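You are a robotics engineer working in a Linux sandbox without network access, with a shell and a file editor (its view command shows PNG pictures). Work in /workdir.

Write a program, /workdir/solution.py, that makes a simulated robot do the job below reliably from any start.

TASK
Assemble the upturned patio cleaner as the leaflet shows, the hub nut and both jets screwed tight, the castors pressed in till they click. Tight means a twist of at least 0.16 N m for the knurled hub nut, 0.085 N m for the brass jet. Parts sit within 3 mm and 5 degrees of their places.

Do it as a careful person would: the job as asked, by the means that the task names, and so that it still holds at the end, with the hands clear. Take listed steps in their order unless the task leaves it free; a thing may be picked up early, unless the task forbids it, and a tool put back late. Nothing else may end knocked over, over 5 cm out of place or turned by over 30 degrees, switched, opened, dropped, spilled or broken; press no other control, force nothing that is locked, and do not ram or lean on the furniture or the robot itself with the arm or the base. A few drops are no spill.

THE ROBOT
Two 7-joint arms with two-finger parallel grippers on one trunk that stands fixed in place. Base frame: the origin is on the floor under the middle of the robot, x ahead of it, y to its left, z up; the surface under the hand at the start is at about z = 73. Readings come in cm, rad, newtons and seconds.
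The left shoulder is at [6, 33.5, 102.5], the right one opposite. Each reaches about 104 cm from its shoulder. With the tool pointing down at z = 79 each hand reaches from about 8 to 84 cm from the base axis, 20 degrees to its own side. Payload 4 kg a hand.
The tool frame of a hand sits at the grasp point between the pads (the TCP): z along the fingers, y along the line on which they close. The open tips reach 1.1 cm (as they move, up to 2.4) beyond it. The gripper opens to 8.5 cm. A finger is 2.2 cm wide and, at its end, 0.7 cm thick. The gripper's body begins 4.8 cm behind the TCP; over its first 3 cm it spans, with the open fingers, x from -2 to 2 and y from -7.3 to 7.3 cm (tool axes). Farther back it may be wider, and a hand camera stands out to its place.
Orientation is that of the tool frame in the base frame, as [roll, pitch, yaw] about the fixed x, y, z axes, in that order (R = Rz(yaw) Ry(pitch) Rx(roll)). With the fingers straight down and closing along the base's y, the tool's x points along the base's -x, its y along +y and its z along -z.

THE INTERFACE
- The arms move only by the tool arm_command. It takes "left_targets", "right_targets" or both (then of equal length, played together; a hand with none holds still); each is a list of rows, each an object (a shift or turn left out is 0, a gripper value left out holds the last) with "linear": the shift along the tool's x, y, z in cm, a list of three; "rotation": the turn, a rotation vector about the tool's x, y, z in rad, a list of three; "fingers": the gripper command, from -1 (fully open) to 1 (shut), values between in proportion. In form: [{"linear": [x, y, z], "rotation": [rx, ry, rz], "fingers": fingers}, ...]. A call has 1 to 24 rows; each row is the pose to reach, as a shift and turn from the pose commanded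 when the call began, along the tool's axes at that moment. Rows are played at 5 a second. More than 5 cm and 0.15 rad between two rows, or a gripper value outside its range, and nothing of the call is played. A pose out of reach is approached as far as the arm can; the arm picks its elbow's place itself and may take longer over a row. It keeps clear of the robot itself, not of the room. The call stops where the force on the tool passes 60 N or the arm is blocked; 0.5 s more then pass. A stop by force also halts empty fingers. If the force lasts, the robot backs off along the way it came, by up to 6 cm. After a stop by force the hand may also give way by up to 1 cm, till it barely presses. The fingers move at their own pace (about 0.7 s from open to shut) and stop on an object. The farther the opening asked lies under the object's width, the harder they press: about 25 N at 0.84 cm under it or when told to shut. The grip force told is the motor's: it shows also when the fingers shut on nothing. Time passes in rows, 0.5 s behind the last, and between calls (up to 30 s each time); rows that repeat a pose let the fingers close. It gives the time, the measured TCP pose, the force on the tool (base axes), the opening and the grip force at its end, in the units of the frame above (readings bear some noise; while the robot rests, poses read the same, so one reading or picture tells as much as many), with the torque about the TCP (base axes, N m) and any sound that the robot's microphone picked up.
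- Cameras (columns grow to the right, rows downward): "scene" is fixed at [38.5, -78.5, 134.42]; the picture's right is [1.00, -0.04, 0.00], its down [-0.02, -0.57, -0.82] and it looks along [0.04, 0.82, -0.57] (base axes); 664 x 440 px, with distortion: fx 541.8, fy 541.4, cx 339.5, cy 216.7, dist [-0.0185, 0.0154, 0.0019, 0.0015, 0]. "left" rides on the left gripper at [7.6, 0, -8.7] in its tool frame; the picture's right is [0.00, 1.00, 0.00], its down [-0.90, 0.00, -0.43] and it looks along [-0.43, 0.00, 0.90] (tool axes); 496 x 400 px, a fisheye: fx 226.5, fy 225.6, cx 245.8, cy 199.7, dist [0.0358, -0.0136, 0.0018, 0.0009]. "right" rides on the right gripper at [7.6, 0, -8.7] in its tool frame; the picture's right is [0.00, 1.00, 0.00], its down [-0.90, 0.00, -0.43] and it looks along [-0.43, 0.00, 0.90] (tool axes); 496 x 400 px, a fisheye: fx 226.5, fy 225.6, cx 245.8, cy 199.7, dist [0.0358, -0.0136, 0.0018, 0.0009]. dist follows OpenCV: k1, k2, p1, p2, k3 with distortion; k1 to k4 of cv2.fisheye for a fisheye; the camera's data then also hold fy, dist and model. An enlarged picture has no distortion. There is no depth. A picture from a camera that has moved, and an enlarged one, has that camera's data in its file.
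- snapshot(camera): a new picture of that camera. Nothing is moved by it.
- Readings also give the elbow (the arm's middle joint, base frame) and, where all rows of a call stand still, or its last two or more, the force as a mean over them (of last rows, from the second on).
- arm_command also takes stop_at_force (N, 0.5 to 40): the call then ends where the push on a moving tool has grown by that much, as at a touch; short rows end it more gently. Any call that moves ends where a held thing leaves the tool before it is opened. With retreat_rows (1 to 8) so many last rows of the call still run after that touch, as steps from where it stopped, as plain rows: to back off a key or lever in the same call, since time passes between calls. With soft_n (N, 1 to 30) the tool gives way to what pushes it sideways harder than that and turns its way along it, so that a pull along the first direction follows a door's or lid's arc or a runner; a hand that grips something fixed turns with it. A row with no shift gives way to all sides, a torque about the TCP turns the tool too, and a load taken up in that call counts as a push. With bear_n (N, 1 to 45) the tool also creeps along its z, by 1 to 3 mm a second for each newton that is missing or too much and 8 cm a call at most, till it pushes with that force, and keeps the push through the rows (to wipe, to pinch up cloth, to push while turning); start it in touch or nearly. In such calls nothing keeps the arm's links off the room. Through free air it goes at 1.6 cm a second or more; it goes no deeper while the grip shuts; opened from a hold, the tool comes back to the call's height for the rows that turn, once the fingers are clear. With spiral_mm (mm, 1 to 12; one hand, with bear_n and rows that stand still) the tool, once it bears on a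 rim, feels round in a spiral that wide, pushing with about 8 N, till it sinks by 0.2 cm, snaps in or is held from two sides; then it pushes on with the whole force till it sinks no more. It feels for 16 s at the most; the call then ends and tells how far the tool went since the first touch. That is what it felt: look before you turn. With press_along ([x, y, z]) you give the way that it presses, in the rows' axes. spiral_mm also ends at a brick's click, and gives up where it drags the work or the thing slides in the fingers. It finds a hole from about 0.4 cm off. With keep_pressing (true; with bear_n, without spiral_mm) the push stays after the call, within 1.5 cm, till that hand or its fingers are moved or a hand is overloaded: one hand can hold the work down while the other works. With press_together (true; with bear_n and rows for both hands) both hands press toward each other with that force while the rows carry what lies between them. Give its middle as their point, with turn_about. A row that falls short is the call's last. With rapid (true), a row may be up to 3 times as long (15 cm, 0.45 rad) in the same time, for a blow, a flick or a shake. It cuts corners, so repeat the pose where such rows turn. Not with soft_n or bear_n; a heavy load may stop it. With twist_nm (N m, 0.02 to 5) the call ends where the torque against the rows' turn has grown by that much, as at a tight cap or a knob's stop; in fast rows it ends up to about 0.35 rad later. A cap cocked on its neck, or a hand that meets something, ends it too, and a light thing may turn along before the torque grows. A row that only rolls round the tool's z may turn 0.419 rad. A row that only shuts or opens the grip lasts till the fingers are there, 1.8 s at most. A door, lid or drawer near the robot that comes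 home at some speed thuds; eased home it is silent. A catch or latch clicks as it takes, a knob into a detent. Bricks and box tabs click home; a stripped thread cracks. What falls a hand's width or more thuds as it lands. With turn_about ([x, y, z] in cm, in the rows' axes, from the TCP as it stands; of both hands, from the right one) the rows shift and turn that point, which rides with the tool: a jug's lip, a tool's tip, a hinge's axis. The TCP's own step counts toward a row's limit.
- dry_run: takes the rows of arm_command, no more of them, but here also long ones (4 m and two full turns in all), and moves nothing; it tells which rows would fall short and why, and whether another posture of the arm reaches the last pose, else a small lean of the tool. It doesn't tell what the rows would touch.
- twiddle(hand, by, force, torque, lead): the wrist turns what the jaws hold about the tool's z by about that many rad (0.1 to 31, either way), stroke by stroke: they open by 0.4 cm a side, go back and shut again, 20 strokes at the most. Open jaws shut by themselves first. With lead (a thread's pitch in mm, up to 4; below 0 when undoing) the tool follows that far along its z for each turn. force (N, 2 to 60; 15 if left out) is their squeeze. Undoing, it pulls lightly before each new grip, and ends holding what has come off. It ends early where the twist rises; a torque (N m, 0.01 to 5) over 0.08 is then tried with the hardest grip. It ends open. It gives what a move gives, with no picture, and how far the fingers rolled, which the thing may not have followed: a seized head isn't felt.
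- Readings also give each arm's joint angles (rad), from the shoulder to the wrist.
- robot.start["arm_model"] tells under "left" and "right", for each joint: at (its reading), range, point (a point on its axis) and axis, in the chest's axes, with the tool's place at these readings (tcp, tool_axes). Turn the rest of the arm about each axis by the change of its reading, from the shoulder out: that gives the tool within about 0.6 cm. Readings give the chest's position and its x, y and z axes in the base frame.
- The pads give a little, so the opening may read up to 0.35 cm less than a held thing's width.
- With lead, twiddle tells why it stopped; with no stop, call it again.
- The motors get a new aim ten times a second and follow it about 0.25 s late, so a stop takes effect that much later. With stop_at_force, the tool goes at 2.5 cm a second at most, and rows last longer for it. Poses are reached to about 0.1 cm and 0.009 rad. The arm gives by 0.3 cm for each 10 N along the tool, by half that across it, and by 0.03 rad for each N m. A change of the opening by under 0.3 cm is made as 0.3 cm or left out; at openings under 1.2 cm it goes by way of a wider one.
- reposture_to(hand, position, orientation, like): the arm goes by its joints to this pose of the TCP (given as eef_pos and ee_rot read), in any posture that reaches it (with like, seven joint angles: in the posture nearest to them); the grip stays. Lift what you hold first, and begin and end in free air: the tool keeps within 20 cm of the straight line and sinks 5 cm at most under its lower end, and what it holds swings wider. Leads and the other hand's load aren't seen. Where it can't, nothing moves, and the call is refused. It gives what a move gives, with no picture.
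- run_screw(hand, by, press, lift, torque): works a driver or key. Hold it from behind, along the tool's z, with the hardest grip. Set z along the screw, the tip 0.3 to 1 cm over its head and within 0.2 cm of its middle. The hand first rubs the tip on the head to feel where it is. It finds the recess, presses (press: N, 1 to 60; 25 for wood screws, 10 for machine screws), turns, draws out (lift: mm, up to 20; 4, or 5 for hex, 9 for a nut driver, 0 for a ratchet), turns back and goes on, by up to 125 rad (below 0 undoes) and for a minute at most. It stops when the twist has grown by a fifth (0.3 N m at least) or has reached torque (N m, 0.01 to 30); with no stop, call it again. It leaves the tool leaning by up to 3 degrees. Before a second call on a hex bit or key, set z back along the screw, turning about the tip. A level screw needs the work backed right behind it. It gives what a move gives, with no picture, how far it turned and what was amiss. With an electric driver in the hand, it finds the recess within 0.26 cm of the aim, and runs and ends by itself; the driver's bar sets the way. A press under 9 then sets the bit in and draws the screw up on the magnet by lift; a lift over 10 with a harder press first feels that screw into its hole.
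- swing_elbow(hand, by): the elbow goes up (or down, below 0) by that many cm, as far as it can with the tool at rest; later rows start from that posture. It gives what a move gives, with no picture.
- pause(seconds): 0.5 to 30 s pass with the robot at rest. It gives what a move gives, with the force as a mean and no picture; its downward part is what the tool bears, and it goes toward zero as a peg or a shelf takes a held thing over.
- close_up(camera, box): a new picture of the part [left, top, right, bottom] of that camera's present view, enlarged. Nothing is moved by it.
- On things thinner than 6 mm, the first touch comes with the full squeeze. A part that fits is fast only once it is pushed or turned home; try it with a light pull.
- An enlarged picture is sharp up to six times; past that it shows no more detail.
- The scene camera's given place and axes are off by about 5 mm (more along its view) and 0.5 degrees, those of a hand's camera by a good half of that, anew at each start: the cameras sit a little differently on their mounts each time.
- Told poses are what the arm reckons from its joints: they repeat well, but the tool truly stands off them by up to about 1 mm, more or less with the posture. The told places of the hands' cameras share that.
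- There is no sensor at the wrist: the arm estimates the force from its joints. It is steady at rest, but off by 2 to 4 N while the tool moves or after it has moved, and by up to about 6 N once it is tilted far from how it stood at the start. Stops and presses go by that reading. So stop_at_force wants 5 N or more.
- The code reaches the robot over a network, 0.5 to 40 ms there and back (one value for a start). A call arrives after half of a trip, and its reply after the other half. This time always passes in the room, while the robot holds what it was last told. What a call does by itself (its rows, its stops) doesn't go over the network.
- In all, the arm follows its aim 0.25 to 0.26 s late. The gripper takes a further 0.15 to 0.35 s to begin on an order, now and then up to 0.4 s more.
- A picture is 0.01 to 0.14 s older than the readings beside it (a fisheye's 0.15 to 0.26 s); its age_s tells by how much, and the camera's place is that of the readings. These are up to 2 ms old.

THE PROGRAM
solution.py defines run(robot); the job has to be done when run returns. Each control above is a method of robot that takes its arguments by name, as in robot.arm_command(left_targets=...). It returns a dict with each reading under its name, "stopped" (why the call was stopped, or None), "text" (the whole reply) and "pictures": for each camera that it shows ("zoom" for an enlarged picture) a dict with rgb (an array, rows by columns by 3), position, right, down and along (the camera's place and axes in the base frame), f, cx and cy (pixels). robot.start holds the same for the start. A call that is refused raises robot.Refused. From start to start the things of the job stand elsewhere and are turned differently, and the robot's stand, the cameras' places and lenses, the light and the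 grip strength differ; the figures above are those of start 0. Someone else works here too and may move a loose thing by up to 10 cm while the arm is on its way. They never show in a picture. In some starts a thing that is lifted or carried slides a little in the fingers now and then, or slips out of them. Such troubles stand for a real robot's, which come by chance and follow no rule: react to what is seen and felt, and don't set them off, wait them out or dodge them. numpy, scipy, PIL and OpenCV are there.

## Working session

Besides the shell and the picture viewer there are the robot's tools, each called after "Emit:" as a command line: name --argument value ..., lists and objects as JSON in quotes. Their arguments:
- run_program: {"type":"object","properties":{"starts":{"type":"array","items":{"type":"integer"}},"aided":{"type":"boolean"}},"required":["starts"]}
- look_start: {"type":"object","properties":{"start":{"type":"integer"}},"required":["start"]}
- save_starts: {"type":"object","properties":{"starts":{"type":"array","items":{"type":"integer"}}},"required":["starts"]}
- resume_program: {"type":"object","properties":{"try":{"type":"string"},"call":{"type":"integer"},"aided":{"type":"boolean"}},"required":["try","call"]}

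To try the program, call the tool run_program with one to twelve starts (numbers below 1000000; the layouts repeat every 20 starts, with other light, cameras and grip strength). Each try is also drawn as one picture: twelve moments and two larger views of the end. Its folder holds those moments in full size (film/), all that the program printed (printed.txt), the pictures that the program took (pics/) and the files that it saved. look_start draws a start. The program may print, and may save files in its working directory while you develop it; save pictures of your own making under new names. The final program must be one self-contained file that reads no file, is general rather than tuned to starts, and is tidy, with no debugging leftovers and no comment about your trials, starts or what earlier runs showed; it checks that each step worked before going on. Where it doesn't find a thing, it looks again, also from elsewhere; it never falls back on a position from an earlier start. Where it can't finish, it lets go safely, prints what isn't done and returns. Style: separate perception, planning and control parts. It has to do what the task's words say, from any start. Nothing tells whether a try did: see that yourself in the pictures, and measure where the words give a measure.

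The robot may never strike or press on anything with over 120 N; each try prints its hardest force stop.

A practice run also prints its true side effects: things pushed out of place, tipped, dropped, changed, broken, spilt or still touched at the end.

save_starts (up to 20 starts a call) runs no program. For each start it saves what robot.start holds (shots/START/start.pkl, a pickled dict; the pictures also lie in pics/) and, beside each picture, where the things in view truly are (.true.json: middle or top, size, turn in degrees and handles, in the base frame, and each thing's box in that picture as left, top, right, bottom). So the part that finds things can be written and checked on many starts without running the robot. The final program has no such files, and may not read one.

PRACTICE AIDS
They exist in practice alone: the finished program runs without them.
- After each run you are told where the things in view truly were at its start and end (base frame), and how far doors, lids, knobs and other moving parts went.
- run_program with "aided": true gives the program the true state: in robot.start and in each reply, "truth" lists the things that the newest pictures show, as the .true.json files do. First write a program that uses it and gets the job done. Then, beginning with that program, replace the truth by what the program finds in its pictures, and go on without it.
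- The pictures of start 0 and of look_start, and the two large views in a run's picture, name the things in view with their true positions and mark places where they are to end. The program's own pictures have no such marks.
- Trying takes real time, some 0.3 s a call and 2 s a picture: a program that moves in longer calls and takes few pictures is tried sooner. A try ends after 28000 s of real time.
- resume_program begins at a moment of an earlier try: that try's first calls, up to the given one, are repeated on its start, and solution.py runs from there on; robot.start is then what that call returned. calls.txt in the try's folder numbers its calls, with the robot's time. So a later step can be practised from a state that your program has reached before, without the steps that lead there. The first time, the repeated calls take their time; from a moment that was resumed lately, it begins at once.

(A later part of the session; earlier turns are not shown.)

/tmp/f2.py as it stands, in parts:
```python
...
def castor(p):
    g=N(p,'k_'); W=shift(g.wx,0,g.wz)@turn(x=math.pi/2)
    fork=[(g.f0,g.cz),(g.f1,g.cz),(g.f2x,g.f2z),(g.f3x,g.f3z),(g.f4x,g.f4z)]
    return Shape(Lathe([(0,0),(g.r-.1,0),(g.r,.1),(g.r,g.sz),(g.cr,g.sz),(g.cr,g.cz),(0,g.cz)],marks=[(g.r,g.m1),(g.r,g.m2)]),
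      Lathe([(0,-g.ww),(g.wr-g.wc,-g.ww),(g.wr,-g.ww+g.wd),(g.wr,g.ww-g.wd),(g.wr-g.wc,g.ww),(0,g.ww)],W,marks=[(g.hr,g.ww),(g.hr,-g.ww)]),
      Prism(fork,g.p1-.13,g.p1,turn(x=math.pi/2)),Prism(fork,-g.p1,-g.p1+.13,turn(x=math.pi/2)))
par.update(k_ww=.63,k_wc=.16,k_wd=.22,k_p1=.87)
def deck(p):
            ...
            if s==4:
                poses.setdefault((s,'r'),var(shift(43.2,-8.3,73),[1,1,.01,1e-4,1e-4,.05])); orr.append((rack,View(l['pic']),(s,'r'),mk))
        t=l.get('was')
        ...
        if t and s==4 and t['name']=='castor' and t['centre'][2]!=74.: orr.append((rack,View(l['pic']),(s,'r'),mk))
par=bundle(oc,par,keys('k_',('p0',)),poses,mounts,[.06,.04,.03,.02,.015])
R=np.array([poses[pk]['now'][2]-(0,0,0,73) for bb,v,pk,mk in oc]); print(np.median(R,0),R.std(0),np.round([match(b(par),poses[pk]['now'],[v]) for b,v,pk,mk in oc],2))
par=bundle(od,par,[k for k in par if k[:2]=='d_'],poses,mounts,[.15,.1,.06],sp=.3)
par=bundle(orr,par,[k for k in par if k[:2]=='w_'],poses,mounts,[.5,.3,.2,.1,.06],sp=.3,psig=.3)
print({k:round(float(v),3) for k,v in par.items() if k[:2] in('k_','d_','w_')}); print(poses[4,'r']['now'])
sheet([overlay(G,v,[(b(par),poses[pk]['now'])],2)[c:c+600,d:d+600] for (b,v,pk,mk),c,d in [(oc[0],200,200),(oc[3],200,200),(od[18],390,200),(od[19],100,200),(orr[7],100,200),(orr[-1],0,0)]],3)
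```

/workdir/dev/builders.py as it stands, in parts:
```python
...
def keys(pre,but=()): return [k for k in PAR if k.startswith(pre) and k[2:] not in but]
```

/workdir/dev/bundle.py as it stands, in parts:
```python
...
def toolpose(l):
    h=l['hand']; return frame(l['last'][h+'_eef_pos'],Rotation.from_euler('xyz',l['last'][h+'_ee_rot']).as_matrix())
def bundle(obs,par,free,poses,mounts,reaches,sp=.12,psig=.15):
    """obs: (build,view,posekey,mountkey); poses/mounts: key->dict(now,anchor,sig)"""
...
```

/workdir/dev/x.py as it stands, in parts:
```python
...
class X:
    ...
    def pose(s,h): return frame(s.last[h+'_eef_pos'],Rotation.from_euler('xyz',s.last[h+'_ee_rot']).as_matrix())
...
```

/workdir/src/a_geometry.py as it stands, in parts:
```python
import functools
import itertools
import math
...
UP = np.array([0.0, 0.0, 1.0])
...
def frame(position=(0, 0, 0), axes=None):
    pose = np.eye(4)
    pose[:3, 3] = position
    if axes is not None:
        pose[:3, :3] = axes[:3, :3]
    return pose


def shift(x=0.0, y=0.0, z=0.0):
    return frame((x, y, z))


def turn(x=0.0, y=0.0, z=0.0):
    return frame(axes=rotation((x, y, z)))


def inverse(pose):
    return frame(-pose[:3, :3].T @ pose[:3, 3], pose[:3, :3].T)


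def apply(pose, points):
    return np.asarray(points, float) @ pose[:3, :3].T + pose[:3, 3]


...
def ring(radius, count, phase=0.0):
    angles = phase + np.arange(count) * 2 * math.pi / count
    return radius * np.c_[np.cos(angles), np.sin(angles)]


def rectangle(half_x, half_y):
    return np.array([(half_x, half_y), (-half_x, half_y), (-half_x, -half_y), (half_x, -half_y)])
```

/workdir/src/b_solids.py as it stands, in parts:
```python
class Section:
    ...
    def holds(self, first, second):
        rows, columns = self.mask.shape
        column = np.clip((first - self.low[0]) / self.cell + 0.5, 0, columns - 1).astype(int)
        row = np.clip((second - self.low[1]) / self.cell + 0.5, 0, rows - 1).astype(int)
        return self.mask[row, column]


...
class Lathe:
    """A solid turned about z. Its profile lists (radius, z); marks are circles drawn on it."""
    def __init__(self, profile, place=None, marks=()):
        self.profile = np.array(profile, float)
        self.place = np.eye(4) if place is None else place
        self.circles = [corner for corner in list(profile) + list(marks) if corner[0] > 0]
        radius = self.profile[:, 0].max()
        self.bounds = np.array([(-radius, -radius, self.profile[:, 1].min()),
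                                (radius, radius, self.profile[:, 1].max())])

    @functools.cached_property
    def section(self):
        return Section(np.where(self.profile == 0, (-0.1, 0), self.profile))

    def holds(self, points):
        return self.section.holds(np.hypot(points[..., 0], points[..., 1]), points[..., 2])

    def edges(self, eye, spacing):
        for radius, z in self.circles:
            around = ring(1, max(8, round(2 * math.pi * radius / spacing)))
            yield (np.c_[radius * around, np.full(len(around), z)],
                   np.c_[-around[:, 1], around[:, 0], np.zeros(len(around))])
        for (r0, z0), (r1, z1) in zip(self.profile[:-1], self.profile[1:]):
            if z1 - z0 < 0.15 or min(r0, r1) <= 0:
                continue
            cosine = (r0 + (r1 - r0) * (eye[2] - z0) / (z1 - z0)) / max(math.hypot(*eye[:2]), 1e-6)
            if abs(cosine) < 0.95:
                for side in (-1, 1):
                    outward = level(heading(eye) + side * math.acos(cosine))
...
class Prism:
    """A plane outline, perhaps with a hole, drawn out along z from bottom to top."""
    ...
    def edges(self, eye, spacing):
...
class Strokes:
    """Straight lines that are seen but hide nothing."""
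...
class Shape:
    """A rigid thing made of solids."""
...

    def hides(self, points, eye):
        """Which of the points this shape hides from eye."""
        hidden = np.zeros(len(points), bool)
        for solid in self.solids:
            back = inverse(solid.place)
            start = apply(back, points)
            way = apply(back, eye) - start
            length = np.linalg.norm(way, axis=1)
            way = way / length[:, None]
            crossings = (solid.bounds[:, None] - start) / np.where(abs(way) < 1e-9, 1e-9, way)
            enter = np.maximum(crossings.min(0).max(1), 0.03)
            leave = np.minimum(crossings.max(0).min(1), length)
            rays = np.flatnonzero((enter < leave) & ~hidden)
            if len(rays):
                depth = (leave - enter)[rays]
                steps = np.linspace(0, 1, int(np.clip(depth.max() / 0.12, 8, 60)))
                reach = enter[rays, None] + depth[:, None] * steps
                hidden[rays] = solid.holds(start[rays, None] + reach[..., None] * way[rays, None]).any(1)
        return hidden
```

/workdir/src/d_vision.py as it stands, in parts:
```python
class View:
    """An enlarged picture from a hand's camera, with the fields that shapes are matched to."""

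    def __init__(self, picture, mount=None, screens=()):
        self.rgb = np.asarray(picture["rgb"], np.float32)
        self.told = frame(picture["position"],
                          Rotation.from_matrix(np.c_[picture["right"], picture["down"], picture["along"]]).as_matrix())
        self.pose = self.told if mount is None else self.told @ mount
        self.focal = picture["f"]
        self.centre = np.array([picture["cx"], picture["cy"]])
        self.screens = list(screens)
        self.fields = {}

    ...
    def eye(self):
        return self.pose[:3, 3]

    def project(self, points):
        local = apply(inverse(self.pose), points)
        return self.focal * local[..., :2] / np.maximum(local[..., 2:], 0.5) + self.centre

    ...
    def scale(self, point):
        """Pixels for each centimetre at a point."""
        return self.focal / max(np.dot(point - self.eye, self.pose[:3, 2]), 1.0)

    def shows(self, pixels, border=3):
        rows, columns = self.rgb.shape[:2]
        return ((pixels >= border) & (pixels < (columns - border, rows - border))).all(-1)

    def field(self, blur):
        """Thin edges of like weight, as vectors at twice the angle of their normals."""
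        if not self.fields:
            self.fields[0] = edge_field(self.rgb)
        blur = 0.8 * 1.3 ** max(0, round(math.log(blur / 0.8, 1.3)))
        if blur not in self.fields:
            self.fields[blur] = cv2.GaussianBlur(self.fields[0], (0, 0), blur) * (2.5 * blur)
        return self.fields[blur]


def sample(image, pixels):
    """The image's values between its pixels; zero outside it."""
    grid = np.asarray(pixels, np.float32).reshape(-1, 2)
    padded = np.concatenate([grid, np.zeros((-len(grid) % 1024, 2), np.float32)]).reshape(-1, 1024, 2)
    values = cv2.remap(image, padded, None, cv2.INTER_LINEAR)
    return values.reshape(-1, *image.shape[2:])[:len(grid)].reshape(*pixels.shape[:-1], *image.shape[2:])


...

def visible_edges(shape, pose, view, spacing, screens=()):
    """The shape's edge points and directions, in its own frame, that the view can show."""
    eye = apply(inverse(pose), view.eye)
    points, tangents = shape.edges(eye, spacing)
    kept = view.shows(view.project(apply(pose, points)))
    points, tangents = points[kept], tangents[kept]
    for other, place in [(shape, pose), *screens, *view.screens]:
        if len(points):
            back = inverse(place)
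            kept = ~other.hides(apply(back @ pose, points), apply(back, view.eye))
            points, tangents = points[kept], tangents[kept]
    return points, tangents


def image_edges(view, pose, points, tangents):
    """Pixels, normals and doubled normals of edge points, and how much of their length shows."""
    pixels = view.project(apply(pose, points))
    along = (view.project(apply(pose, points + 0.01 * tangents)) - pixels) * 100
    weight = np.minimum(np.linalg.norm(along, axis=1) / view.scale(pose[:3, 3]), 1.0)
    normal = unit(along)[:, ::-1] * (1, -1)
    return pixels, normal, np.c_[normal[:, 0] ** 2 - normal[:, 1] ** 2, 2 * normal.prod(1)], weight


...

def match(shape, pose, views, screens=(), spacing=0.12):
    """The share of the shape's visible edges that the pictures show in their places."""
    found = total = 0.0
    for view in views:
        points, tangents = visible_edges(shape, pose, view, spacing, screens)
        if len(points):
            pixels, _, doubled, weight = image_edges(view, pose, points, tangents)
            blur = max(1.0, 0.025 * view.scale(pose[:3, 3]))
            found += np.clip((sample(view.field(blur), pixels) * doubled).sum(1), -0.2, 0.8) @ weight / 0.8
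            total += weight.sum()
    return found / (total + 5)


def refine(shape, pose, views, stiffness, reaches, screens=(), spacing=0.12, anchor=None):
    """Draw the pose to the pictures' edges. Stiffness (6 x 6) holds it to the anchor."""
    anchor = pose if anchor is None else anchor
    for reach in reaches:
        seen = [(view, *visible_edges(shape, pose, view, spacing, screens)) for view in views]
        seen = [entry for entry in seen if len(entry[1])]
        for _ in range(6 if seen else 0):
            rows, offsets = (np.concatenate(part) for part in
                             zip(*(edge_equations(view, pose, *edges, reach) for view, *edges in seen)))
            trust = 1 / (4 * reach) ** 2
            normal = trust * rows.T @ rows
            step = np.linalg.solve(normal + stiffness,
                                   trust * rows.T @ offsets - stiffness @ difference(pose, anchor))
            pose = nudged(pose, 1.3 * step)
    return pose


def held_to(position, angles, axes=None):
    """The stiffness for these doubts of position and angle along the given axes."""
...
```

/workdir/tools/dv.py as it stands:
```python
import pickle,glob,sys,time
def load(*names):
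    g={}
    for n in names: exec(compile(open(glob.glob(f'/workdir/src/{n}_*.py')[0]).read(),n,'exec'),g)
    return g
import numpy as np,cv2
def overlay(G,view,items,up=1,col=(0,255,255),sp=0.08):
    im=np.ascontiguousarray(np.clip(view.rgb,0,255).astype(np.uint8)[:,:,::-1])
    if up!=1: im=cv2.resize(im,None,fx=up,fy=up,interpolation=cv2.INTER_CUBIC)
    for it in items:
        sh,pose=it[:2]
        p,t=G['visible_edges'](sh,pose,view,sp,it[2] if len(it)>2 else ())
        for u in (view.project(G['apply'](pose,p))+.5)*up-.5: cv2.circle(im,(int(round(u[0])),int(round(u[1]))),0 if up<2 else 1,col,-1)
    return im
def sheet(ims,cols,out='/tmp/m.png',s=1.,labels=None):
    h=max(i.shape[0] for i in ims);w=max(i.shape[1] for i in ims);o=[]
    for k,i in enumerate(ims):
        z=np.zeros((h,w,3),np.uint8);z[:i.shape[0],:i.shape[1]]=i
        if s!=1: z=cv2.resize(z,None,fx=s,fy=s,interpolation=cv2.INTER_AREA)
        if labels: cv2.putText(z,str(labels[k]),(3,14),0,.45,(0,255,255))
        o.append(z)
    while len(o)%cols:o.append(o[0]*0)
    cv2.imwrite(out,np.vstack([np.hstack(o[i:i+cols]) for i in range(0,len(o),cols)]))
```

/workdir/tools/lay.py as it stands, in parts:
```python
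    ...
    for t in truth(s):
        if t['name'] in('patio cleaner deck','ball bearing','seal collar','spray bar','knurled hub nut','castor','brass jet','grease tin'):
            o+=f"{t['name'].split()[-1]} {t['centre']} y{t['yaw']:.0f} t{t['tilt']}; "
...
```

View /tmp/m.png

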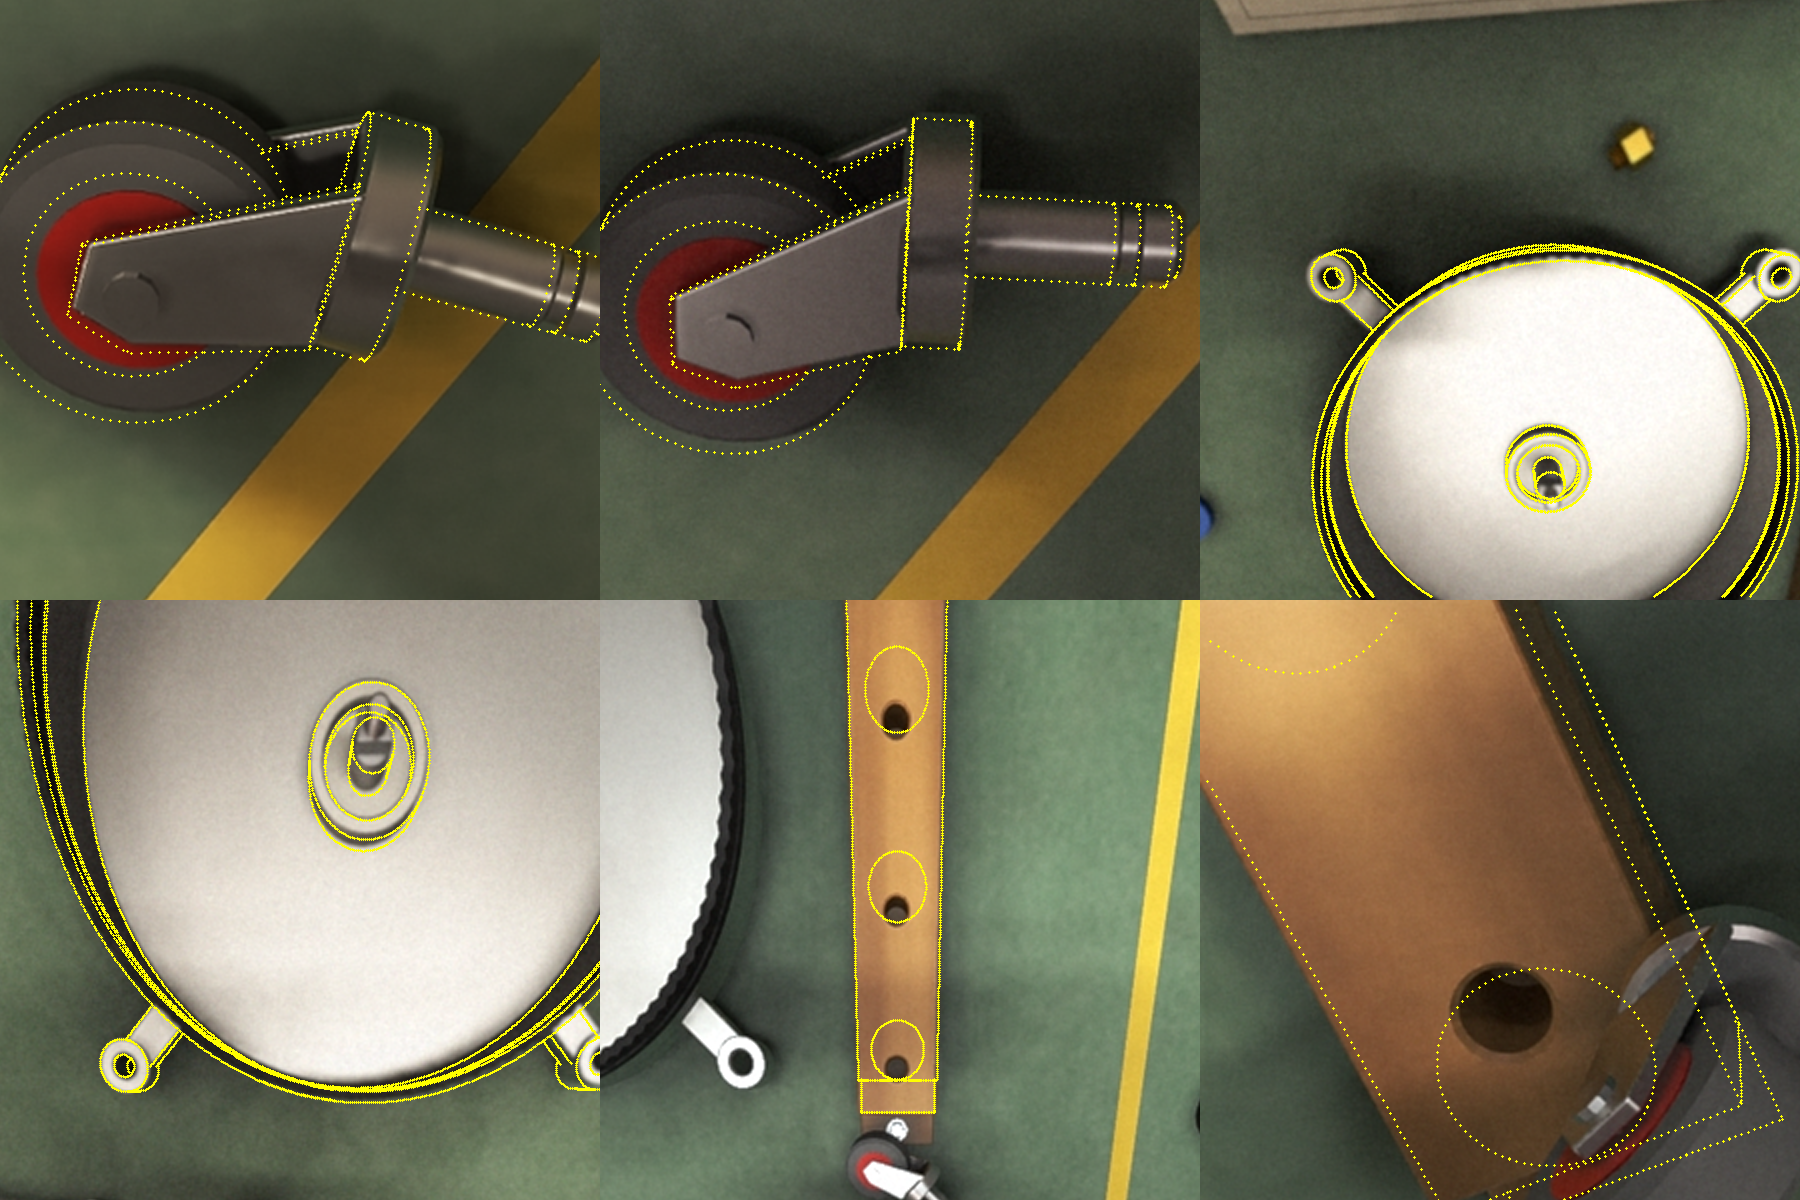

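```bash
cd /workdir && python3 - <<'E'
s=open('/tmp/f2.py').read()
s=s.replace("par.update(k_ww=.63,k_wc=.16,k_wd=.22,k_p1=.87)","par.update(k_ww=.6,k_wc=.24,k_wd=.16,k_p1=.87,k_hw=.65,k_hr=.9)")
s=s.replace("W,marks=[(g.hr,g.ww),(g.hr,-g.ww)]","W,marks=[(g.hr,g.hw),(g.hr,-g.hw)]")
s=s.replace("par=bundle(oc,par,keys('k_',('p0',)),poses,mounts,[.06,.04,.03,.02,.015])","bundle(oc,par,[],poses,mounts,[.1,.06,.04,.03]); par=bundle(oc,par,keys('k_',('p0',))+['k_hw'],poses,mounts,[.025,.02,.015,.015,.015],psig=.03)")
s=s.replace("par=bundle(od,par,[k for k in par if k[:2]=='d_'],poses,mounts,[.15,.1,.06],sp=.3)","")
s=s.replace("shift(43.2,-8.3,73)","shift(41.9,-8.1,73)").replace("par=bundle(orr,par,[k for k in par if k[:2]=='w_'],poses,mounts,[.5,.3,.2,.1,.06]","bundle(orr,par,[],poses,mounts,[.3,.2]);par=bundle(orr,par,[k for k in par if k[:2]=='w_'],poses,mounts,[.15,.1,.06,.04]").replace("(od[18],390,200),(od[19],100,200)","(oc[8],200,200),(oc[10],200,200)").replace("(orr[7],100,200)","(orr[7],200,200)").replace("('k_','d_','w_')","('k_','w_')")
open('/tmp/f2.py','w').write(s)
E
time python3 /tmp/f2.py
```

```text
[ 0.084 -0.996 -0.033  1.079] [0.036 0.002 0.024 0.015] [0.8  0.78 0.72 0.75 0.68 0.72 0.6  0.68 0.26 0.77 0.61 0.6  0.76]
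{'k_r': 0.395, 'k_sz': 2.052, 'k_cr': 1.11, 'k_cz': 2.623, 'k_m1': 0.409, 'k_m2': 0.647, 'k_wx': -0.813, 'k_wz': 4.313, 'k_wr': 1.5, 'k_ww': 0.629, 'k_wc': 0.144, 'k_wd': 0.18, 'k_hr': 0.908, 'k_p0': 0.865, 'k_p1': 0.907, 'k_f0': -0.815, 'k_f1': 0.77, 'k_f2x': -0.437, 'k_f2z': 4.808, 'k_f3x': -1.115, 'k_f3z': 4.801, 'k_f4x': -1.312, 'k_f4z': 4.215, 'k_hw': 0.634, 'w_x': 10.152, 'w_y': 1.699, 'w_z': 2.177, 'w_fz': -0.007, 'w_fx': 11.575, 'w_r': 0.432, 'w_s': 5.611}
[[ 1.    -0.     0.    41.897]
 [ 0.     1.     0.    -8.086]
 [-0.    -0.     1.    72.999]
 [ 0.     0.     0.     1.   ]]
real	0m14.251s
user	0m13.990s
sys	0m0.327s
```

View /tmp/m.png

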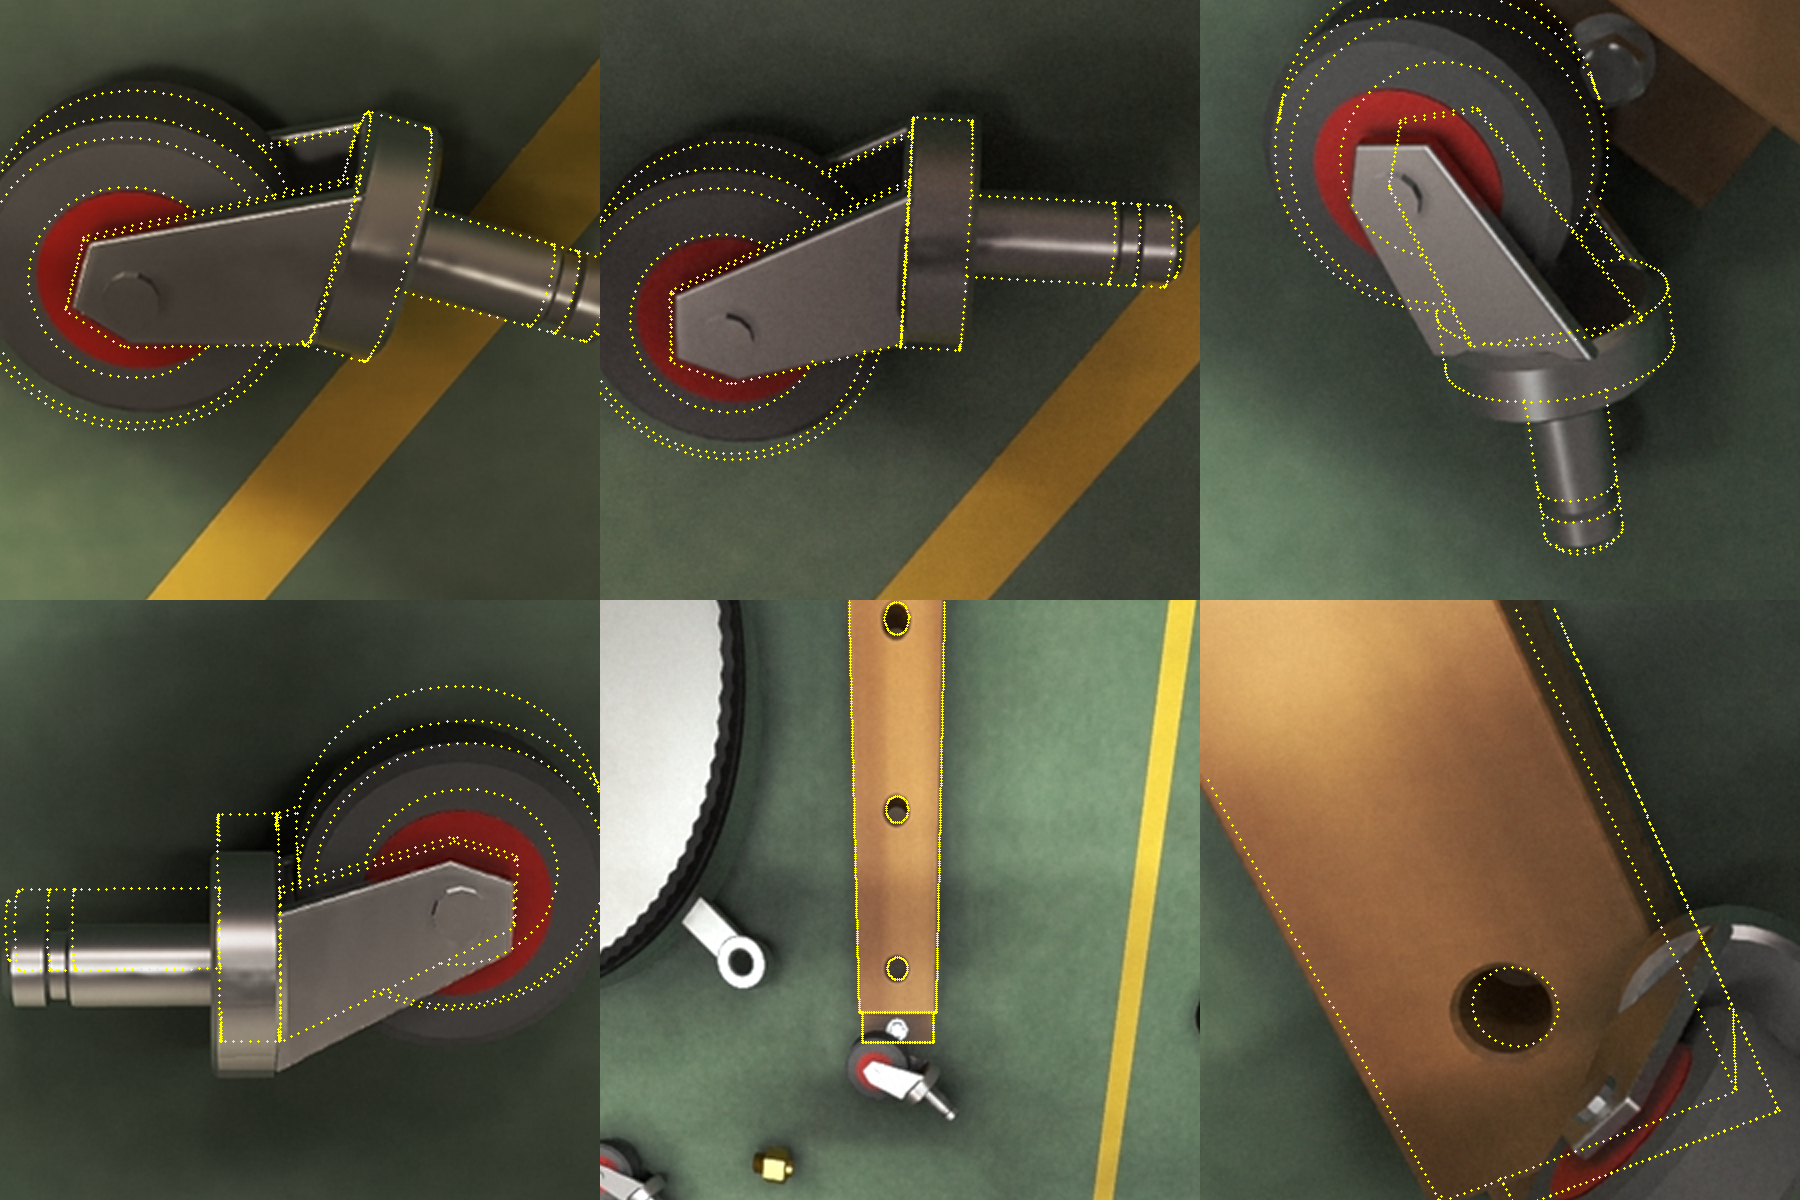

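```bash
cd /workdir && python3 - <<'E'
s=open('src/a_geometry.py').read()
s=s.replace("import functools\n","import dataclasses\nimport functools\n")
s+='''

def grid(*axes):
    """All combinations of the given coordinates, one to a row."""
    return np.stack(np.meshgrid(*axes, indexing="ij"), -1).reshape(-1, len(axes))


def span(low, high, spacing):
    return np.linspace(low, high, math.ceil((high - low) / spacing) + 1)


def box_faces(low, high, spacing):
    """Points on the faces of a box."""
    points = grid(*(span(start, end, spacing) for start, end in zip(low, high)))
    return points[(np.isclose(points, low) | np.isclose(points, high)).any(1)]
'''
open('src/a_geometry.py','w').write(s)
s=open('src/b_solids.py').read()
s=s.replace('''    def hides(self, points, eye):''','''    @functools.cached_property
    def cloud(self):
        """Points that fill the shape."""
        clouds = [self.edges(100 * UP, 0.15)[0]]
        for solid in self.solids:
            points = grid(*(span(low + 0.05, high - 0.05, 0.16) for low, high in solid.bounds.T if high > low))
            if points.shape[1] == 3:
                clouds.append(apply(solid.place, points[solid.holds(points)]))
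        return np.vstack(clouds)

    def hides(self, points, eye):''')
open('src/b_solids.py','w').write(s)
E
cat > src/c_models.py <<'E'


# ======================================================================================
# What the things look like (cm; z runs up from each part's lowest face as it is fitted)
# ======================================================================================

TABLE = 73.0
DECK_FLOOR = 0.35
DECK_WALL = 10.8
QUARTER = math.pi / 2


@dataclasses.dataclass(eq=False)
class Grip:
    """Two faces to hold a part by. The frame lies midway between them, its y across them."""

    place: np.ndarray
    width: float
    patch: tuple


@dataclasses.dataclass(eq=False)
class Kind:
    """A sort of thing: its shape, spots of its colour, and the ways it can rest and be held."""

    name: str
    shape: Shape
    tint: str
    spots: np.ndarray
    rests: list
    grips: list = ()
    keep_off: float = 0.0
    wobble: float = 0.01

    @functools.cached_property
    def middle(self):
        return (self.shape.cloud.min(0) + self.shape.cloud.max(0)) / 2

    @functools.cached_property
    def radius(self):
        return np.linalg.norm(self.shape.cloud - self.middle, axis=1).max()


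def yaws(count, period=2 * math.pi):
    return [turn(z=period * index / count) for index in range(count)]


def spots(radius, *heights):
    return np.vstack([np.c_[ring(radius, 10), np.full(10, z)] for z in heights])


def round_grips(radius, bottom, top, count=24):
    return [Grip(yaw @ shift(z=(bottom + top) / 2), 2 * radius, (0.0, (top - bottom) / 2))
            for yaw in yaws(count, math.pi)]


def on_edge(radius, height):
    return shift(z=radius) @ turn(x=QUARTER) @ shift(z=-height / 2)


def upside_down(height):
    return shift(z=height) @ turn(x=math.pi)


BEARING = Kind(
    "ball bearing",
    Shape(Lathe([(0.75, 0), (1.6, 0), (1.6, 1.18), (1.52, 1.26), (0.83, 1.26), (0.75, 1.18)],
                marks=[(1.03, 1.26), (1.33, 1.26)])),
    "red", spots(1.18, 1.27), rests=[(np.eye(4), 1)], grips=round_grips(1.6, 0.1, 1.2, 12), keep_off=0.68)

COLLAR = Kind(
    "blue collar",
    Shape(Lathe([(0.75, 0), (1.4, 0), (1.4, 0.72), (1.344, 0.776), (0.83, 0.776), (0.75, 0.7)])),
    "blue", spots(1.08, 0.79), rests=[(np.eye(4), 1)], grips=round_grips(1.4, 0.05, 0.72, 12), keep_off=0.15)

BOSSES = [side @ shift(7.8) for side in yaws(2)]
BAR = Kind(
    "spray bar",
    Shape(Prism(rectangle(1.44, 1.14), 0, 1.18, hole=rectangle(0.63, 0.43)),
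          *(Lathe([(0, 0), (0.97, 0), (0.97, 1.2), (0.685, 1.2), (0.585, 1.1), (0.585, 0.37), (0, 0.37)], boss)
            for boss in BOSSES),
          *(Lathe([(0, 1.3), (0.52, 1.3), (0.52, 7), (0, 7)], side @ shift(z=0.57) @ turn(y=QUARTER))
            for side in yaws(2))),
    "bare", np.array([(x, 0, 1.2) for x in (-8.6, -7, -4, -1, 1, 4, 7, 8.6)]), rests=[(np.eye(4), 120)],
    grips=[Grip(shift(z=0.59), 2.28, (1.0, 0.55))], keep_off=0.25)

NUT = Kind(
    "hub nut",
    Shape(Lathe([(0, 0), (1.38, 0), (1.38, 1.26), (1.21, 1.47), (0, 1.47)])),
    "brass", np.vstack([spots(0.5, 1.48), spots(1.0, 1.48)]), rests=[(np.eye(4), 1)],
    grips=round_grips(1.39, 0.05, 1.25, 12), keep_off=0.3)

JET = Kind(
    "brass jet",
    Shape(Lathe([(0, 0), (0.43, 0), (0.53, 0.1), (0.53, 0.63), (0, 0.63)]),
          Prism(ring(0.925, 6), 0.63, 1.6),
          Lathe([(0, 1.6), (0.46, 1.6), (0.46, 1.95), (0, 1.95)])),
    "brass", np.c_[ring(0.82, 6, math.pi / 6).repeat(2, 0), np.tile((0.9, 1.35), 6)],
    rests=[(on_edge(0.8, 1.95), 36)],
    grips=[Grip(yaw @ shift(z=1.115), width, (half, 0.48))
           for yaw, (width, half) in zip(yaws(6, math.pi), [(1.6, 0.4), (1.85, 0.0)] * 3)], keep_off=0.35)

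WHEEL = shift(-0.81, 0, 4.31) @ turn(x=QUARTER)
FORK = [(-0.81, 2.62), (0.77, 2.62), (-0.44, 4.81), (-1.12, 4.8), (-1.31, 4.21)]
CASTOR = Kind(
    "castor",
    Shape(Lathe([(0, 0), (0.3, 0), (0.395, 0.1), (0.395, 2.05), (1.11, 2.05), (1.11, 2.62), (0, 2.62)],
                marks=[(0.395, 0.41), (0.395, 0.645)]),
          Lathe([(0, -0.63), (1.35, -0.63), (1.5, -0.45), (1.5, 0.45), (1.35, 0.63), (0, 0.63)], WHEEL,
                marks=[(0.91, 0.635), (0.91, -0.635)]),
          Prism(FORK, 0.77, 0.905, turn(x=QUARTER)), Prism(FORK, -0.905, -0.77, turn(x=QUARTER))),
    "red", apply(WHEEL, spots(0.74, 0.65, -0.65)),
    rests=[*((shift(z=1.08) @ turn(x=0.03 - QUARTER) @ turn(z=side) @ shift(0.6, 0, -2.9), 40)
             for side in (-0.085, math.pi + 0.085)), (shift(z=0.15), 24)],
    grips=[Grip(shift(*WHEEL[:3, 3]) @ turn(z=QUARTER), 3.0, (0.42, 0.0)),
           Grip(shift(-0.6, 0, 4.1), 1.9, (0.4, 0.5))], keep_off=2.9, wobble=0.12)

RACK = Kind(
    "castor rack",
    Shape(Prism(rectangle(10.15, 1.7), 0, 2.18), Prism(rectangle(11.58, 1.7), 0, 0.1),
          *(Lathe([(0.43, 2.18), (0.43, 2.181)], shift(x)) for x in (-8.4, -2.8, 2.8, 8.4)),
          *(Lathe([(0, 0.1), (0.5, 0.1), (0.5, 0.5), (0, 0.5)], shift(x)) for x in (-10.9, 10.9))),
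    "wood", grid(np.arange(-9.5, 10, 3.8), (-1.1, 1.1), (2.2,)), rests=[(np.eye(4), 120)])

LUGS = [turn(z=math.pi / 4) @ side @ shift(14.0) for side in yaws(4)]
BOWL = Lathe([(0, 0), (11.05, 0), (11.05, 4.47), (11.27, 4.47), (11.27, 5.65), (10.85, 5.65),
              (DECK_WALL, DECK_FLOOR), (0, DECK_FLOOR)])
CUP = Lathe([(0, DECK_FLOOR), (2.2, DECK_FLOOR), (2.2, 1.63), (2.1, 1.73), (1.72, 1.73), (1.62, 1.63), (1.62, 1.15),
             (0.733, 1.15), (0.733, 3.13), (0.633, 3.23), (0, 3.23)])
KEY = Prism(rectangle(0.585, 0.38), 3.23, 4.35)
STUD = Lathe([(0, 4.35), (0.387, 4.35), (0.387, 5.43), (0, 5.43)])
SOCKETS = [(Lathe([(0.42, 0.52), (0.99, 0.52), (0.99, 2.92), (0.5, 2.92), (0.42, 2.84)], lug),
            Prism(rectangle(1.1, 0.685), 0.98, 2.26, lug @ shift(-1.95))) for lug in LUGS]
DECK = Kind("deck", Shape(BOWL, CUP, KEY, STUD, *itertools.chain(*SOCKETS)),
            "bare", spots(6.0, DECK_FLOOR + 0.05), rests=[(np.eye(4), 1)])
E
cat > /tmp/g.py <<'E'
exec(open('/workdir/dev/bundle.py').read())
G=load('a','b','c','d'); globals().update({k:v for k,v in G.items() if not k.startswith('__')})
np.set_printoptions(suppress=True,precision=2,linewidth=170)
par,M0=pickle.load(open('/tmp/mounts2.pkl','rb'))
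print([r[2] for r,n in CASTOR.rests])
K={'ball bearing':BEARING,'seal collar':COLLAR,'knurled hub nut':NUT,'patio cleaner deck':DECK,'spray bar':BAR,'brass jet':JET,'castor':CASTOR}
C={}
for s in range(1,11):
    for l in log(s):
        if (s,l['hand']) not in M0 or l['tag'] in('open','shut'): continue
        v=View(l['pic'],M0[s,l['hand']]); far='near' if 'was' in l else 'far'
        for t in l['truth']:
            if t['name'] not in K: continue
            k=K[t['name']]; Z=shift(*t['centre'][:2],73)@turn(z=math.radians(t['yaw']))
            if np.linalg.norm(v.eye[:2]-Z[:2,3])>16: continue
            if k is JET: Z=Z@turn(z=0)@k.rests[0][0]
            if k is CASTOR:
                if t['centre'][2]!=74: continue
                Z=Z@shift(z=1.02)@turn(x=math.pi/2+.03)@turn(z=math.pi+.05)@shift(.585,0,-2.885)
            p=k.spots[~k.shape.hides(k.spots,apply(inverse(Z),v.eye))]; u=v.project(apply(Z,p)); u=u[v.shows(u)]
            if len(u): C.setdefault((k.name,far),[]).append(sample(v.rgb,u))
        if l['tag']=='survey':
            u=v.project(grid(np.arange(26,60,1.),np.arange(-20,30,1.),[73.])); u=u[v.shows(u)]; c=sample(v.rgb,u); g=(c[:,1]>c[:,0]*1.05)&(c[:,1]>c[:,2])
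            if g.sum()>20: C.setdefault(('table',s),[]).append(c[g])
for k,c in sorted(C.items(),key=str):
    c=np.vstack(c); L=np.log(c+12); q=[3,15,50,85,97]
    print(k,len(c),'R-G',np.percentile(L[:,0]-L[:,1],q),'B-G',np.percentile(L[:,2]-L[:,1],q),'max',np.percentile(c.max(1),q).round())
E
python3 /tmp/g.py
```

```text
[array([ 0.08, -1.  ,  0.03,  1.04]), array([0.08, 1.  , 0.03, 1.04]), array([0.  , 0.  , 1.  , 0.15])]
('ball bearing', 'far') 281 R-G [0.23 0.33 0.62 0.87 1.05] B-G [-0.17 -0.13 -0.09 -0.04 -0.02] max [ 64. 101. 140. 178. 211.]
('ball bearing', 'near') 128 R-G [0.53 0.67 0.86 1.   1.08] B-G [-0.24 -0.2  -0.14 -0.1  -0.08] max [ 60.  74. 107. 144. 189.]
('blue collar', 'far') 268 R-G [-0.41 -0.39 -0.29 -0.23 -0.18] B-G [0.33 0.38 0.45 0.53 0.61] max [103. 141. 172. 186. 202.]
('blue collar', 'near') 122 R-G [-0.43 -0.37 -0.27 -0.21 -0.17] B-G [0.34 0.38 0.44 0.51 0.57] max [ 86. 103. 130. 163. 167.]
('brass jet', 'far') 320 R-G [-0.04  0.    0.12  0.23  0.35] B-G [-0.95 -0.88 -0.74 -0.29 -0.  ] max [ 48.  61.  84. 241. 255.]
('brass jet', 'near') 113 R-G [0.01 0.08 0.17 0.36 0.4 ] B-G [-0.93 -0.85 -0.74 -0.6  -0.31] max [ 39.  50.  63. 143. 192.]
('castor', 'far') 649 R-G [0.15 0.52 0.85 1.1  1.3 ] B-G [-0.14 -0.11 -0.08 -0.04 -0.01] max [104. 136. 168. 205. 236.]
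('castor', 'near') 276 R-G [0.05 0.7  1.05 1.24 1.33] B-G [-0.19 -0.14 -0.1  -0.05 -0.03] max [ 59.  80. 116. 151. 186.]
('deck', 'far') 227 R-G [-0.    0.    0.03  0.07  0.09] B-G [-0.13 -0.09 -0.05 -0.01  0.  ] max [139. 168. 224. 254. 255.]
('deck', 'near') 50 R-G [0.   0.01 0.06 0.1  0.18] B-G [-0.13 -0.09 -0.07 -0.04 -0.  ] max [ 71.  98. 172. 225. 249.]
('hub nut', 'far') 503 R-G [-0.03 -0.    0.01  0.19  0.32] B-G [-0.93 -0.84 -0.31 -0.    0.01] max [207. 225. 250. 255. 255.]
('hub nut', 'near') 200 R-G [0.09 0.22 0.31 0.38 0.42] B-G [-0.96 -0.92 -0.83 -0.72 -0.69] max [104. 117. 181. 249. 255.]
('spray bar', 'far') 194 R-G [-0.02  0.    0.02  0.06  0.09] B-G [-0.11 -0.06 -0.03 -0.01  0.  ] max [ 98. 158. 233. 255. 255.]
('spray bar', 'near') 82 R-G [0.   0.01 0.04 0.11 0.18] B-G [-0.13 -0.09 -0.04 -0.01 -0.  ] max [ 95. 139. 217. 252. 255.]
('table', 1) 2699 R-G [-0.1  -0.09 -0.07 -0.05 -0.05] B-G [-0.33 -0.32 -0.3  -0.25 -0.21] max [ 61.  93. 123. 146. 158.]
('table', 10) 3241 R-G [-0.16 -0.14 -0.12 -0.09 -0.06] B-G [-0.24 -0.22 -0.21 -0.16 -0.13] max [ 49.  79. 117. 140. 149.]
('table', 2) 2587 R-G [-0.1  -0.08 -0.06 -0.05 -0.04] B-G [-0.26 -0.25 -0.22 -0.18 -0.14] max [ 48.  79.  98. 111. 118.]
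('table', 3) 665 R-G [-0.07 -0.06 -0.05 -0.05 -0.04] B-G [-0.3  -0.29 -0.28 -0.26 -0.23] max [ 68. 108. 127. 138. 145.]
('table', 4) 3309 R-G [-0.18 -0.16 -0.13 -0.09 -0.06] B-G [-0.26 -0.24 -0.2  -0.16 -0.12] max [ 44.  75. 109. 139. 159.]
('table', 5) 3201 R-G [-0.17 -0.15 -0.13 -0.09 -0.06] B-G [-0.21 -0.2  -0.18 -0.14 -0.11] max [ 40.  68. 102. 123. 133.]
('table', 6) 3152 R-G [-0.16 -0.15 -0.1  -0.07 -0.05] B-G [-0.27 -0.25 -0.22 -0.19 -0.14] max [ 54.  87. 117. 138. 151.]
('table', 7) 3264 R-G [-0.17 -0.16 -0.13 -0.1  -0.07] B-G [-0.28 -0.27 -0.24 -0.19 -0.16] max [ 48.  78. 112. 132. 147.]
('table', 8) 3441 R-G [-0.14 -0.13 -0.11 -0.08 -0.05] B-G [-0.26 -0.24 -0.22 -0.18 -0.15] max [ 50.  74.  99. 115. 128.]
('table', 9) 3227 R-G [-0.13 -0.12 -0.1  -0.07 -0.05] B-G [-0.25 -0.24 -0.22 -0.17 -0.14] max [ 50.  80. 114. 134. 142.]
```

```bash
cd /workdir && python3 - <<'E'
s=open('src/c_models.py').read()
s=s.replace("shift(z=1.08) @ turn(x=0.03 - QUARTER)","shift(z=0.935) @ turn(x=-0.03 - QUARTER)")
s+='''
FINGER_LINES = [((x0, side * y0, z0), (x1, side * y1, z1)) for side in (-1, 1) for x0, y0, z0, x1, y1, z1 in [
    (1.1, 4.421, -2.595, 1.1, 4.421, 0.454), (1.1, 4.921, -2.595, 1.1, 4.921, 0.454),
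    (1.1, 4.421, -2.595, 1.1, 4.921, -2.595), (1.0, 4.421, 0.955, 1.0, 4.921, 0.955),
    (-0.5, 4.266, 1.154, 0.5, 4.266, 1.154), (-1.1, 4.266, -2.446, -1.1, 4.266, 0.454),
    (1.1, 0.072, -1.29, 1.1, 0.072, 1.759), (1.1, 0.572, -1.29, 1.1, 0.572, 1.759),
    (1.1, 0.072, -1.29, 1.1, 0.572, -1.29), (1.0, 0.072, 2.26, 1.0, 0.572, 2.26),
    (0.65, 0.7, 1.881, 0.65, 1.1, 1.881), (0.65, 1.268, 0.959, 0.65, 1.268, -1.141)]]
OPEN = 8.5
PAD_HALF_WIDTH = 1.1
HAND_BOXES = [((-2.2, -7.4, -10.0), (2.2, 7.4, -4.8)), ((5.9, -1.8, -12.0), (10.1, 1.8, -8.1)),
              ((-5.7, -4.3, -13.0), (6.0, 4.3, -8.1)), ((-5.0, -7.0, -17.5), (8.3, 7.0, -13.0)),
              ((-5.0, -5.0, -36.0), (5.0, 5.0, -17.5))]


def tip_depth(gap):
    """How far the finger tips reach beyond the tool's origin at this opening."""
    return float(np.interp(gap, (0, 1.05, 2.1, 3.25, 4.25, 5.9, 8.5), (2.38, 2.41, 2.4, 2.3, 2.2, 1.88, 1.1)))


def finger_boxes(gap):
    """Boxes, in the tool's frame, round both fingers' pads, backs and knuckles."""
    tip, inner = tip_depth(gap), gap / 2
    for half, near, far, top, end in ((PAD_HALF_WIDTH, 0.0, 0.7, 3.75, 0.0), (0.75, 0.7, 1.4, 3.75, 0.55),
                                      (1.5, 0.0, 3.2, 6.0, 3.75), (2.0, 0.0, 4.3, 7.3, 5.6)):
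        yield (-half, inner + near, tip - top), (half, inner + far, tip - end)
        yield (-half, -inner - far, tip - top), (half, -inner - near, tip - end)


def finger_shape(gap):
    return Shape(*(Prism(rectangle(*np.subtract(high, low)[:2] / 2), low[2], high[2], shift(*np.add(low, high)[:2] / 2))
                   for low, high in finger_boxes(gap)))


@functools.cache
def hand_points(*gaps):
    """Points on the hand and wrist, with the fingers at each of these openings."""
    return np.vstack([*(box_faces(low, high, 0.55 if high[2] > 0 else 1.1)
                        for gap in gaps for low, high in finger_boxes(gap)),
                      *(box_faces(low, high, 2.0) for low, high in HAND_BOXES)])
'''
open('src/c_models.py','w').write(s)
s=open('src/d_vision.py').read()
s=s.replace('''

class View:''','''

# ======================================================================================
# Perception: matching shapes to pictures
# ======================================================================================

def camera_pose(picture):
    axes = np.c_[picture["right"], picture["down"], picture["along"]]
    return frame(picture["position"], Rotation.from_matrix(axes).as_matrix())


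class View:''',1)
a=s.index('        self.told = frame'); b=s.index('        self.focal')
s=s[:a]+'''        self.pose = camera_pose(picture) @ (np.eye(4) if mount is None else mount)
'''+s[b:]
s=s.replace('''    def field(self, blur):''','''    @functools.cached_property
    def tints(self):
        """Masks of the colours that tell the things apart."""
        smooth = cv2.GaussianBlur(self.rgb, (0, 0), 1.0)
        red, green, blue = np.moveaxis(np.log(smooth + 12), 2, 0)
        warm, cool = red - green, blue - green
        table = (warm + cool < -0.14) & (warm > -0.35) & (warm < 0.06) & (cool > -0.45) & (cool < -0.04)
        masks = {"table": table,
                 "red": (warm > 0.25) & (cool > -0.2 - 0.1 * warm),
                 "blue": (cool > 0.18) & (warm < 0),
                 "brass": ((cool < -0.42) & (warm > -0.1) & (warm < 0.5)) | (smooth[..., :2].min(2) > 238),
                 "wood": (warm > 0.12) & (cool < -0.28),
                 "bare": ~table & (abs(warm) < 0.25) & (abs(cool) < 0.25)}
        return {name: mask.astype(np.float32) for name, mask in masks.items()}

    def field(self, blur):''')
s=s.replace('''def visible_edges(''','''def in_sight(points, pose, view, screens):
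    """Which points, given in the pose's frame, lie in the picture and behind none of the screens."""
    kept = view.shows(view.project(apply(pose, points)))
    for shape, place in [*screens, *view.screens]:
        if kept.any():
            back = inverse(place)
            kept[kept] = ~shape.hides(apply(back @ pose, points[kept]), apply(back, view.eye))
    return kept


def visible_edges(''')
a=s.index('    eye = apply(inverse(pose), view.eye)'); b=s.index('def image_edges')
s=s[:a]+'''    points, tangents = shape.edges(apply(inverse(pose), view.eye), spacing)
    kept = in_sight(points, pose, view, [(shape, pose), *screens])
    return points[kept], tangents[kept]


'''+s[b:]
a=s.index('def match('); b=s.index('def refine(')
s=s[:a]+'''def scan(shape, pose, views, offsets, blur, screens=(), spacing=0.12):
    """For each shift of the pose: the share of the visible edges that the pictures show in their places."""
    found, total = np.zeros(len(offsets)), 0.6 / spacing
    for view in views:
        points, tangents = visible_edges(shape, pose, view, spacing, screens)
        if len(points):
            _, _, doubled, weight = image_edges(view, pose, points, tangents)
            field = view.field(max(1.0, blur * view.scale(pose[:3, 3])))
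            seen = sample(field, view.project(apply(pose, points) + offsets[:, None]))
            found += np.clip((seen * doubled).sum(2), -0.2, 0.8) @ weight / 0.8
            total += weight.sum()
    return found / total


def match(shape, pose, views, screens=(), spacing=0.12):
    return scan(shape, pose, views, np.zeros((1, 3)), 0.025, screens, spacing)[0]


def tint_shares(kind, pose, views, offsets, screens=()):
    """For each shift of the pose: the share of the kind's visible spots that show its colour."""
    found, total = np.zeros(len(offsets)), 0
    for view in views:
        points = apply(pose, kind.spots[in_sight(kind.spots, pose, view, [(kind.shape, pose), *screens])])
        if len(points):
            found += sample(view.tints[kind.tint], view.project(points + offsets[:, None])).sum(1)
            total += len(points)
    return found / max(total, 1)


'''+s[b:]
open('src/d_vision.py','w').write(s)
E
cat > src/e_perception.py <<'E'


# ======================================================================================
# Perception: finding the things
# ======================================================================================

def find_mount(views, tool):
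    """How a hand's camera sits off its told place, from pictures of its own fingers."""
    told = views[0].pose
    fingers = Shape(Strokes(apply(inverse(told) @ tool, FINGER_LINES)))
    offsets = grid(span(-0.8, 0.8, 0.07), span(-0.8, 0.8, 0.07), span(-1.2, 1.2, 0.15)) @ told[:3, :3].T
    guess = shift(*offsets[scan(fingers, told, views, offsets, 0.05, spacing=0.25).argmax()]) @ told
    seen = refine(fingers, guess, views, held_to((0.3, 0.3, 0.5), (0.003, 0.003, 0.003), told),
                  (0.05, 0.03, 0.02, 0.015), anchor=told)
    return inverse(seen) @ told, match(fingers, seen, views)
E
cat > /tmp/g.py <<'E'
exec(open('/workdir/dev/bundle.py').read())
G=load('a','b','c','d','e'); globals().update({k:v for k,v in G.items() if not k.startswith('__')})
np.set_printoptions(suppress=True,precision=2,linewidth=170)
par,M0=pickle.load(open('/tmp/mounts2.pkl','rb')); E={};MM={}
for s in range(1,11):
  for h in('left','right'):
    L=[l for l in log(s) if l['hand']==h and l['tag'] in('open','shut')]
    out=[]
    for n,ls in (('a3',L[:3]),('a2',L[:2]),('b3',L[3:]),('b2',L[3:5])):
        t=time.time(); V=[View(l['pic']) for l in ls]; m,sc=find_mount(V,toolpose(ls[0]))
        if n=='a3': MM[s,h]=m
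        p=apply(inverse(V[0].pose)@toolpose(ls[0]),[0,0,5.])
        d=apply(m,p)-apply(M0.get((s,h),np.eye(4)),p); out+=[d,round(float(sc),2)]
        if (s,h) in M0: E.setdefault(n,[]).append(d)
    print(s,h,*out,round(time.time()-t,2))
for n,e in E.items(): print(n,np.mean(e,0).round(3)*10,np.std(e,0).round(3)*10)
pickle.dump(MM,open('/tmp/mounts3.pkl','wb'))
E
python3 /tmp/g.py
```

```text
Traceback (most recent call last):
  File "/tmp/g.py", line 10, in <module>
    t=time.time(); V=[View(l['pic']) for l in ls]; m,sc=find_mount(V,toolpose(ls[0]))
                      ~~~~^^^^^^^^^^
  File "d", line 6, in __init__
NameError: name 'camera_pose' is not defined
```

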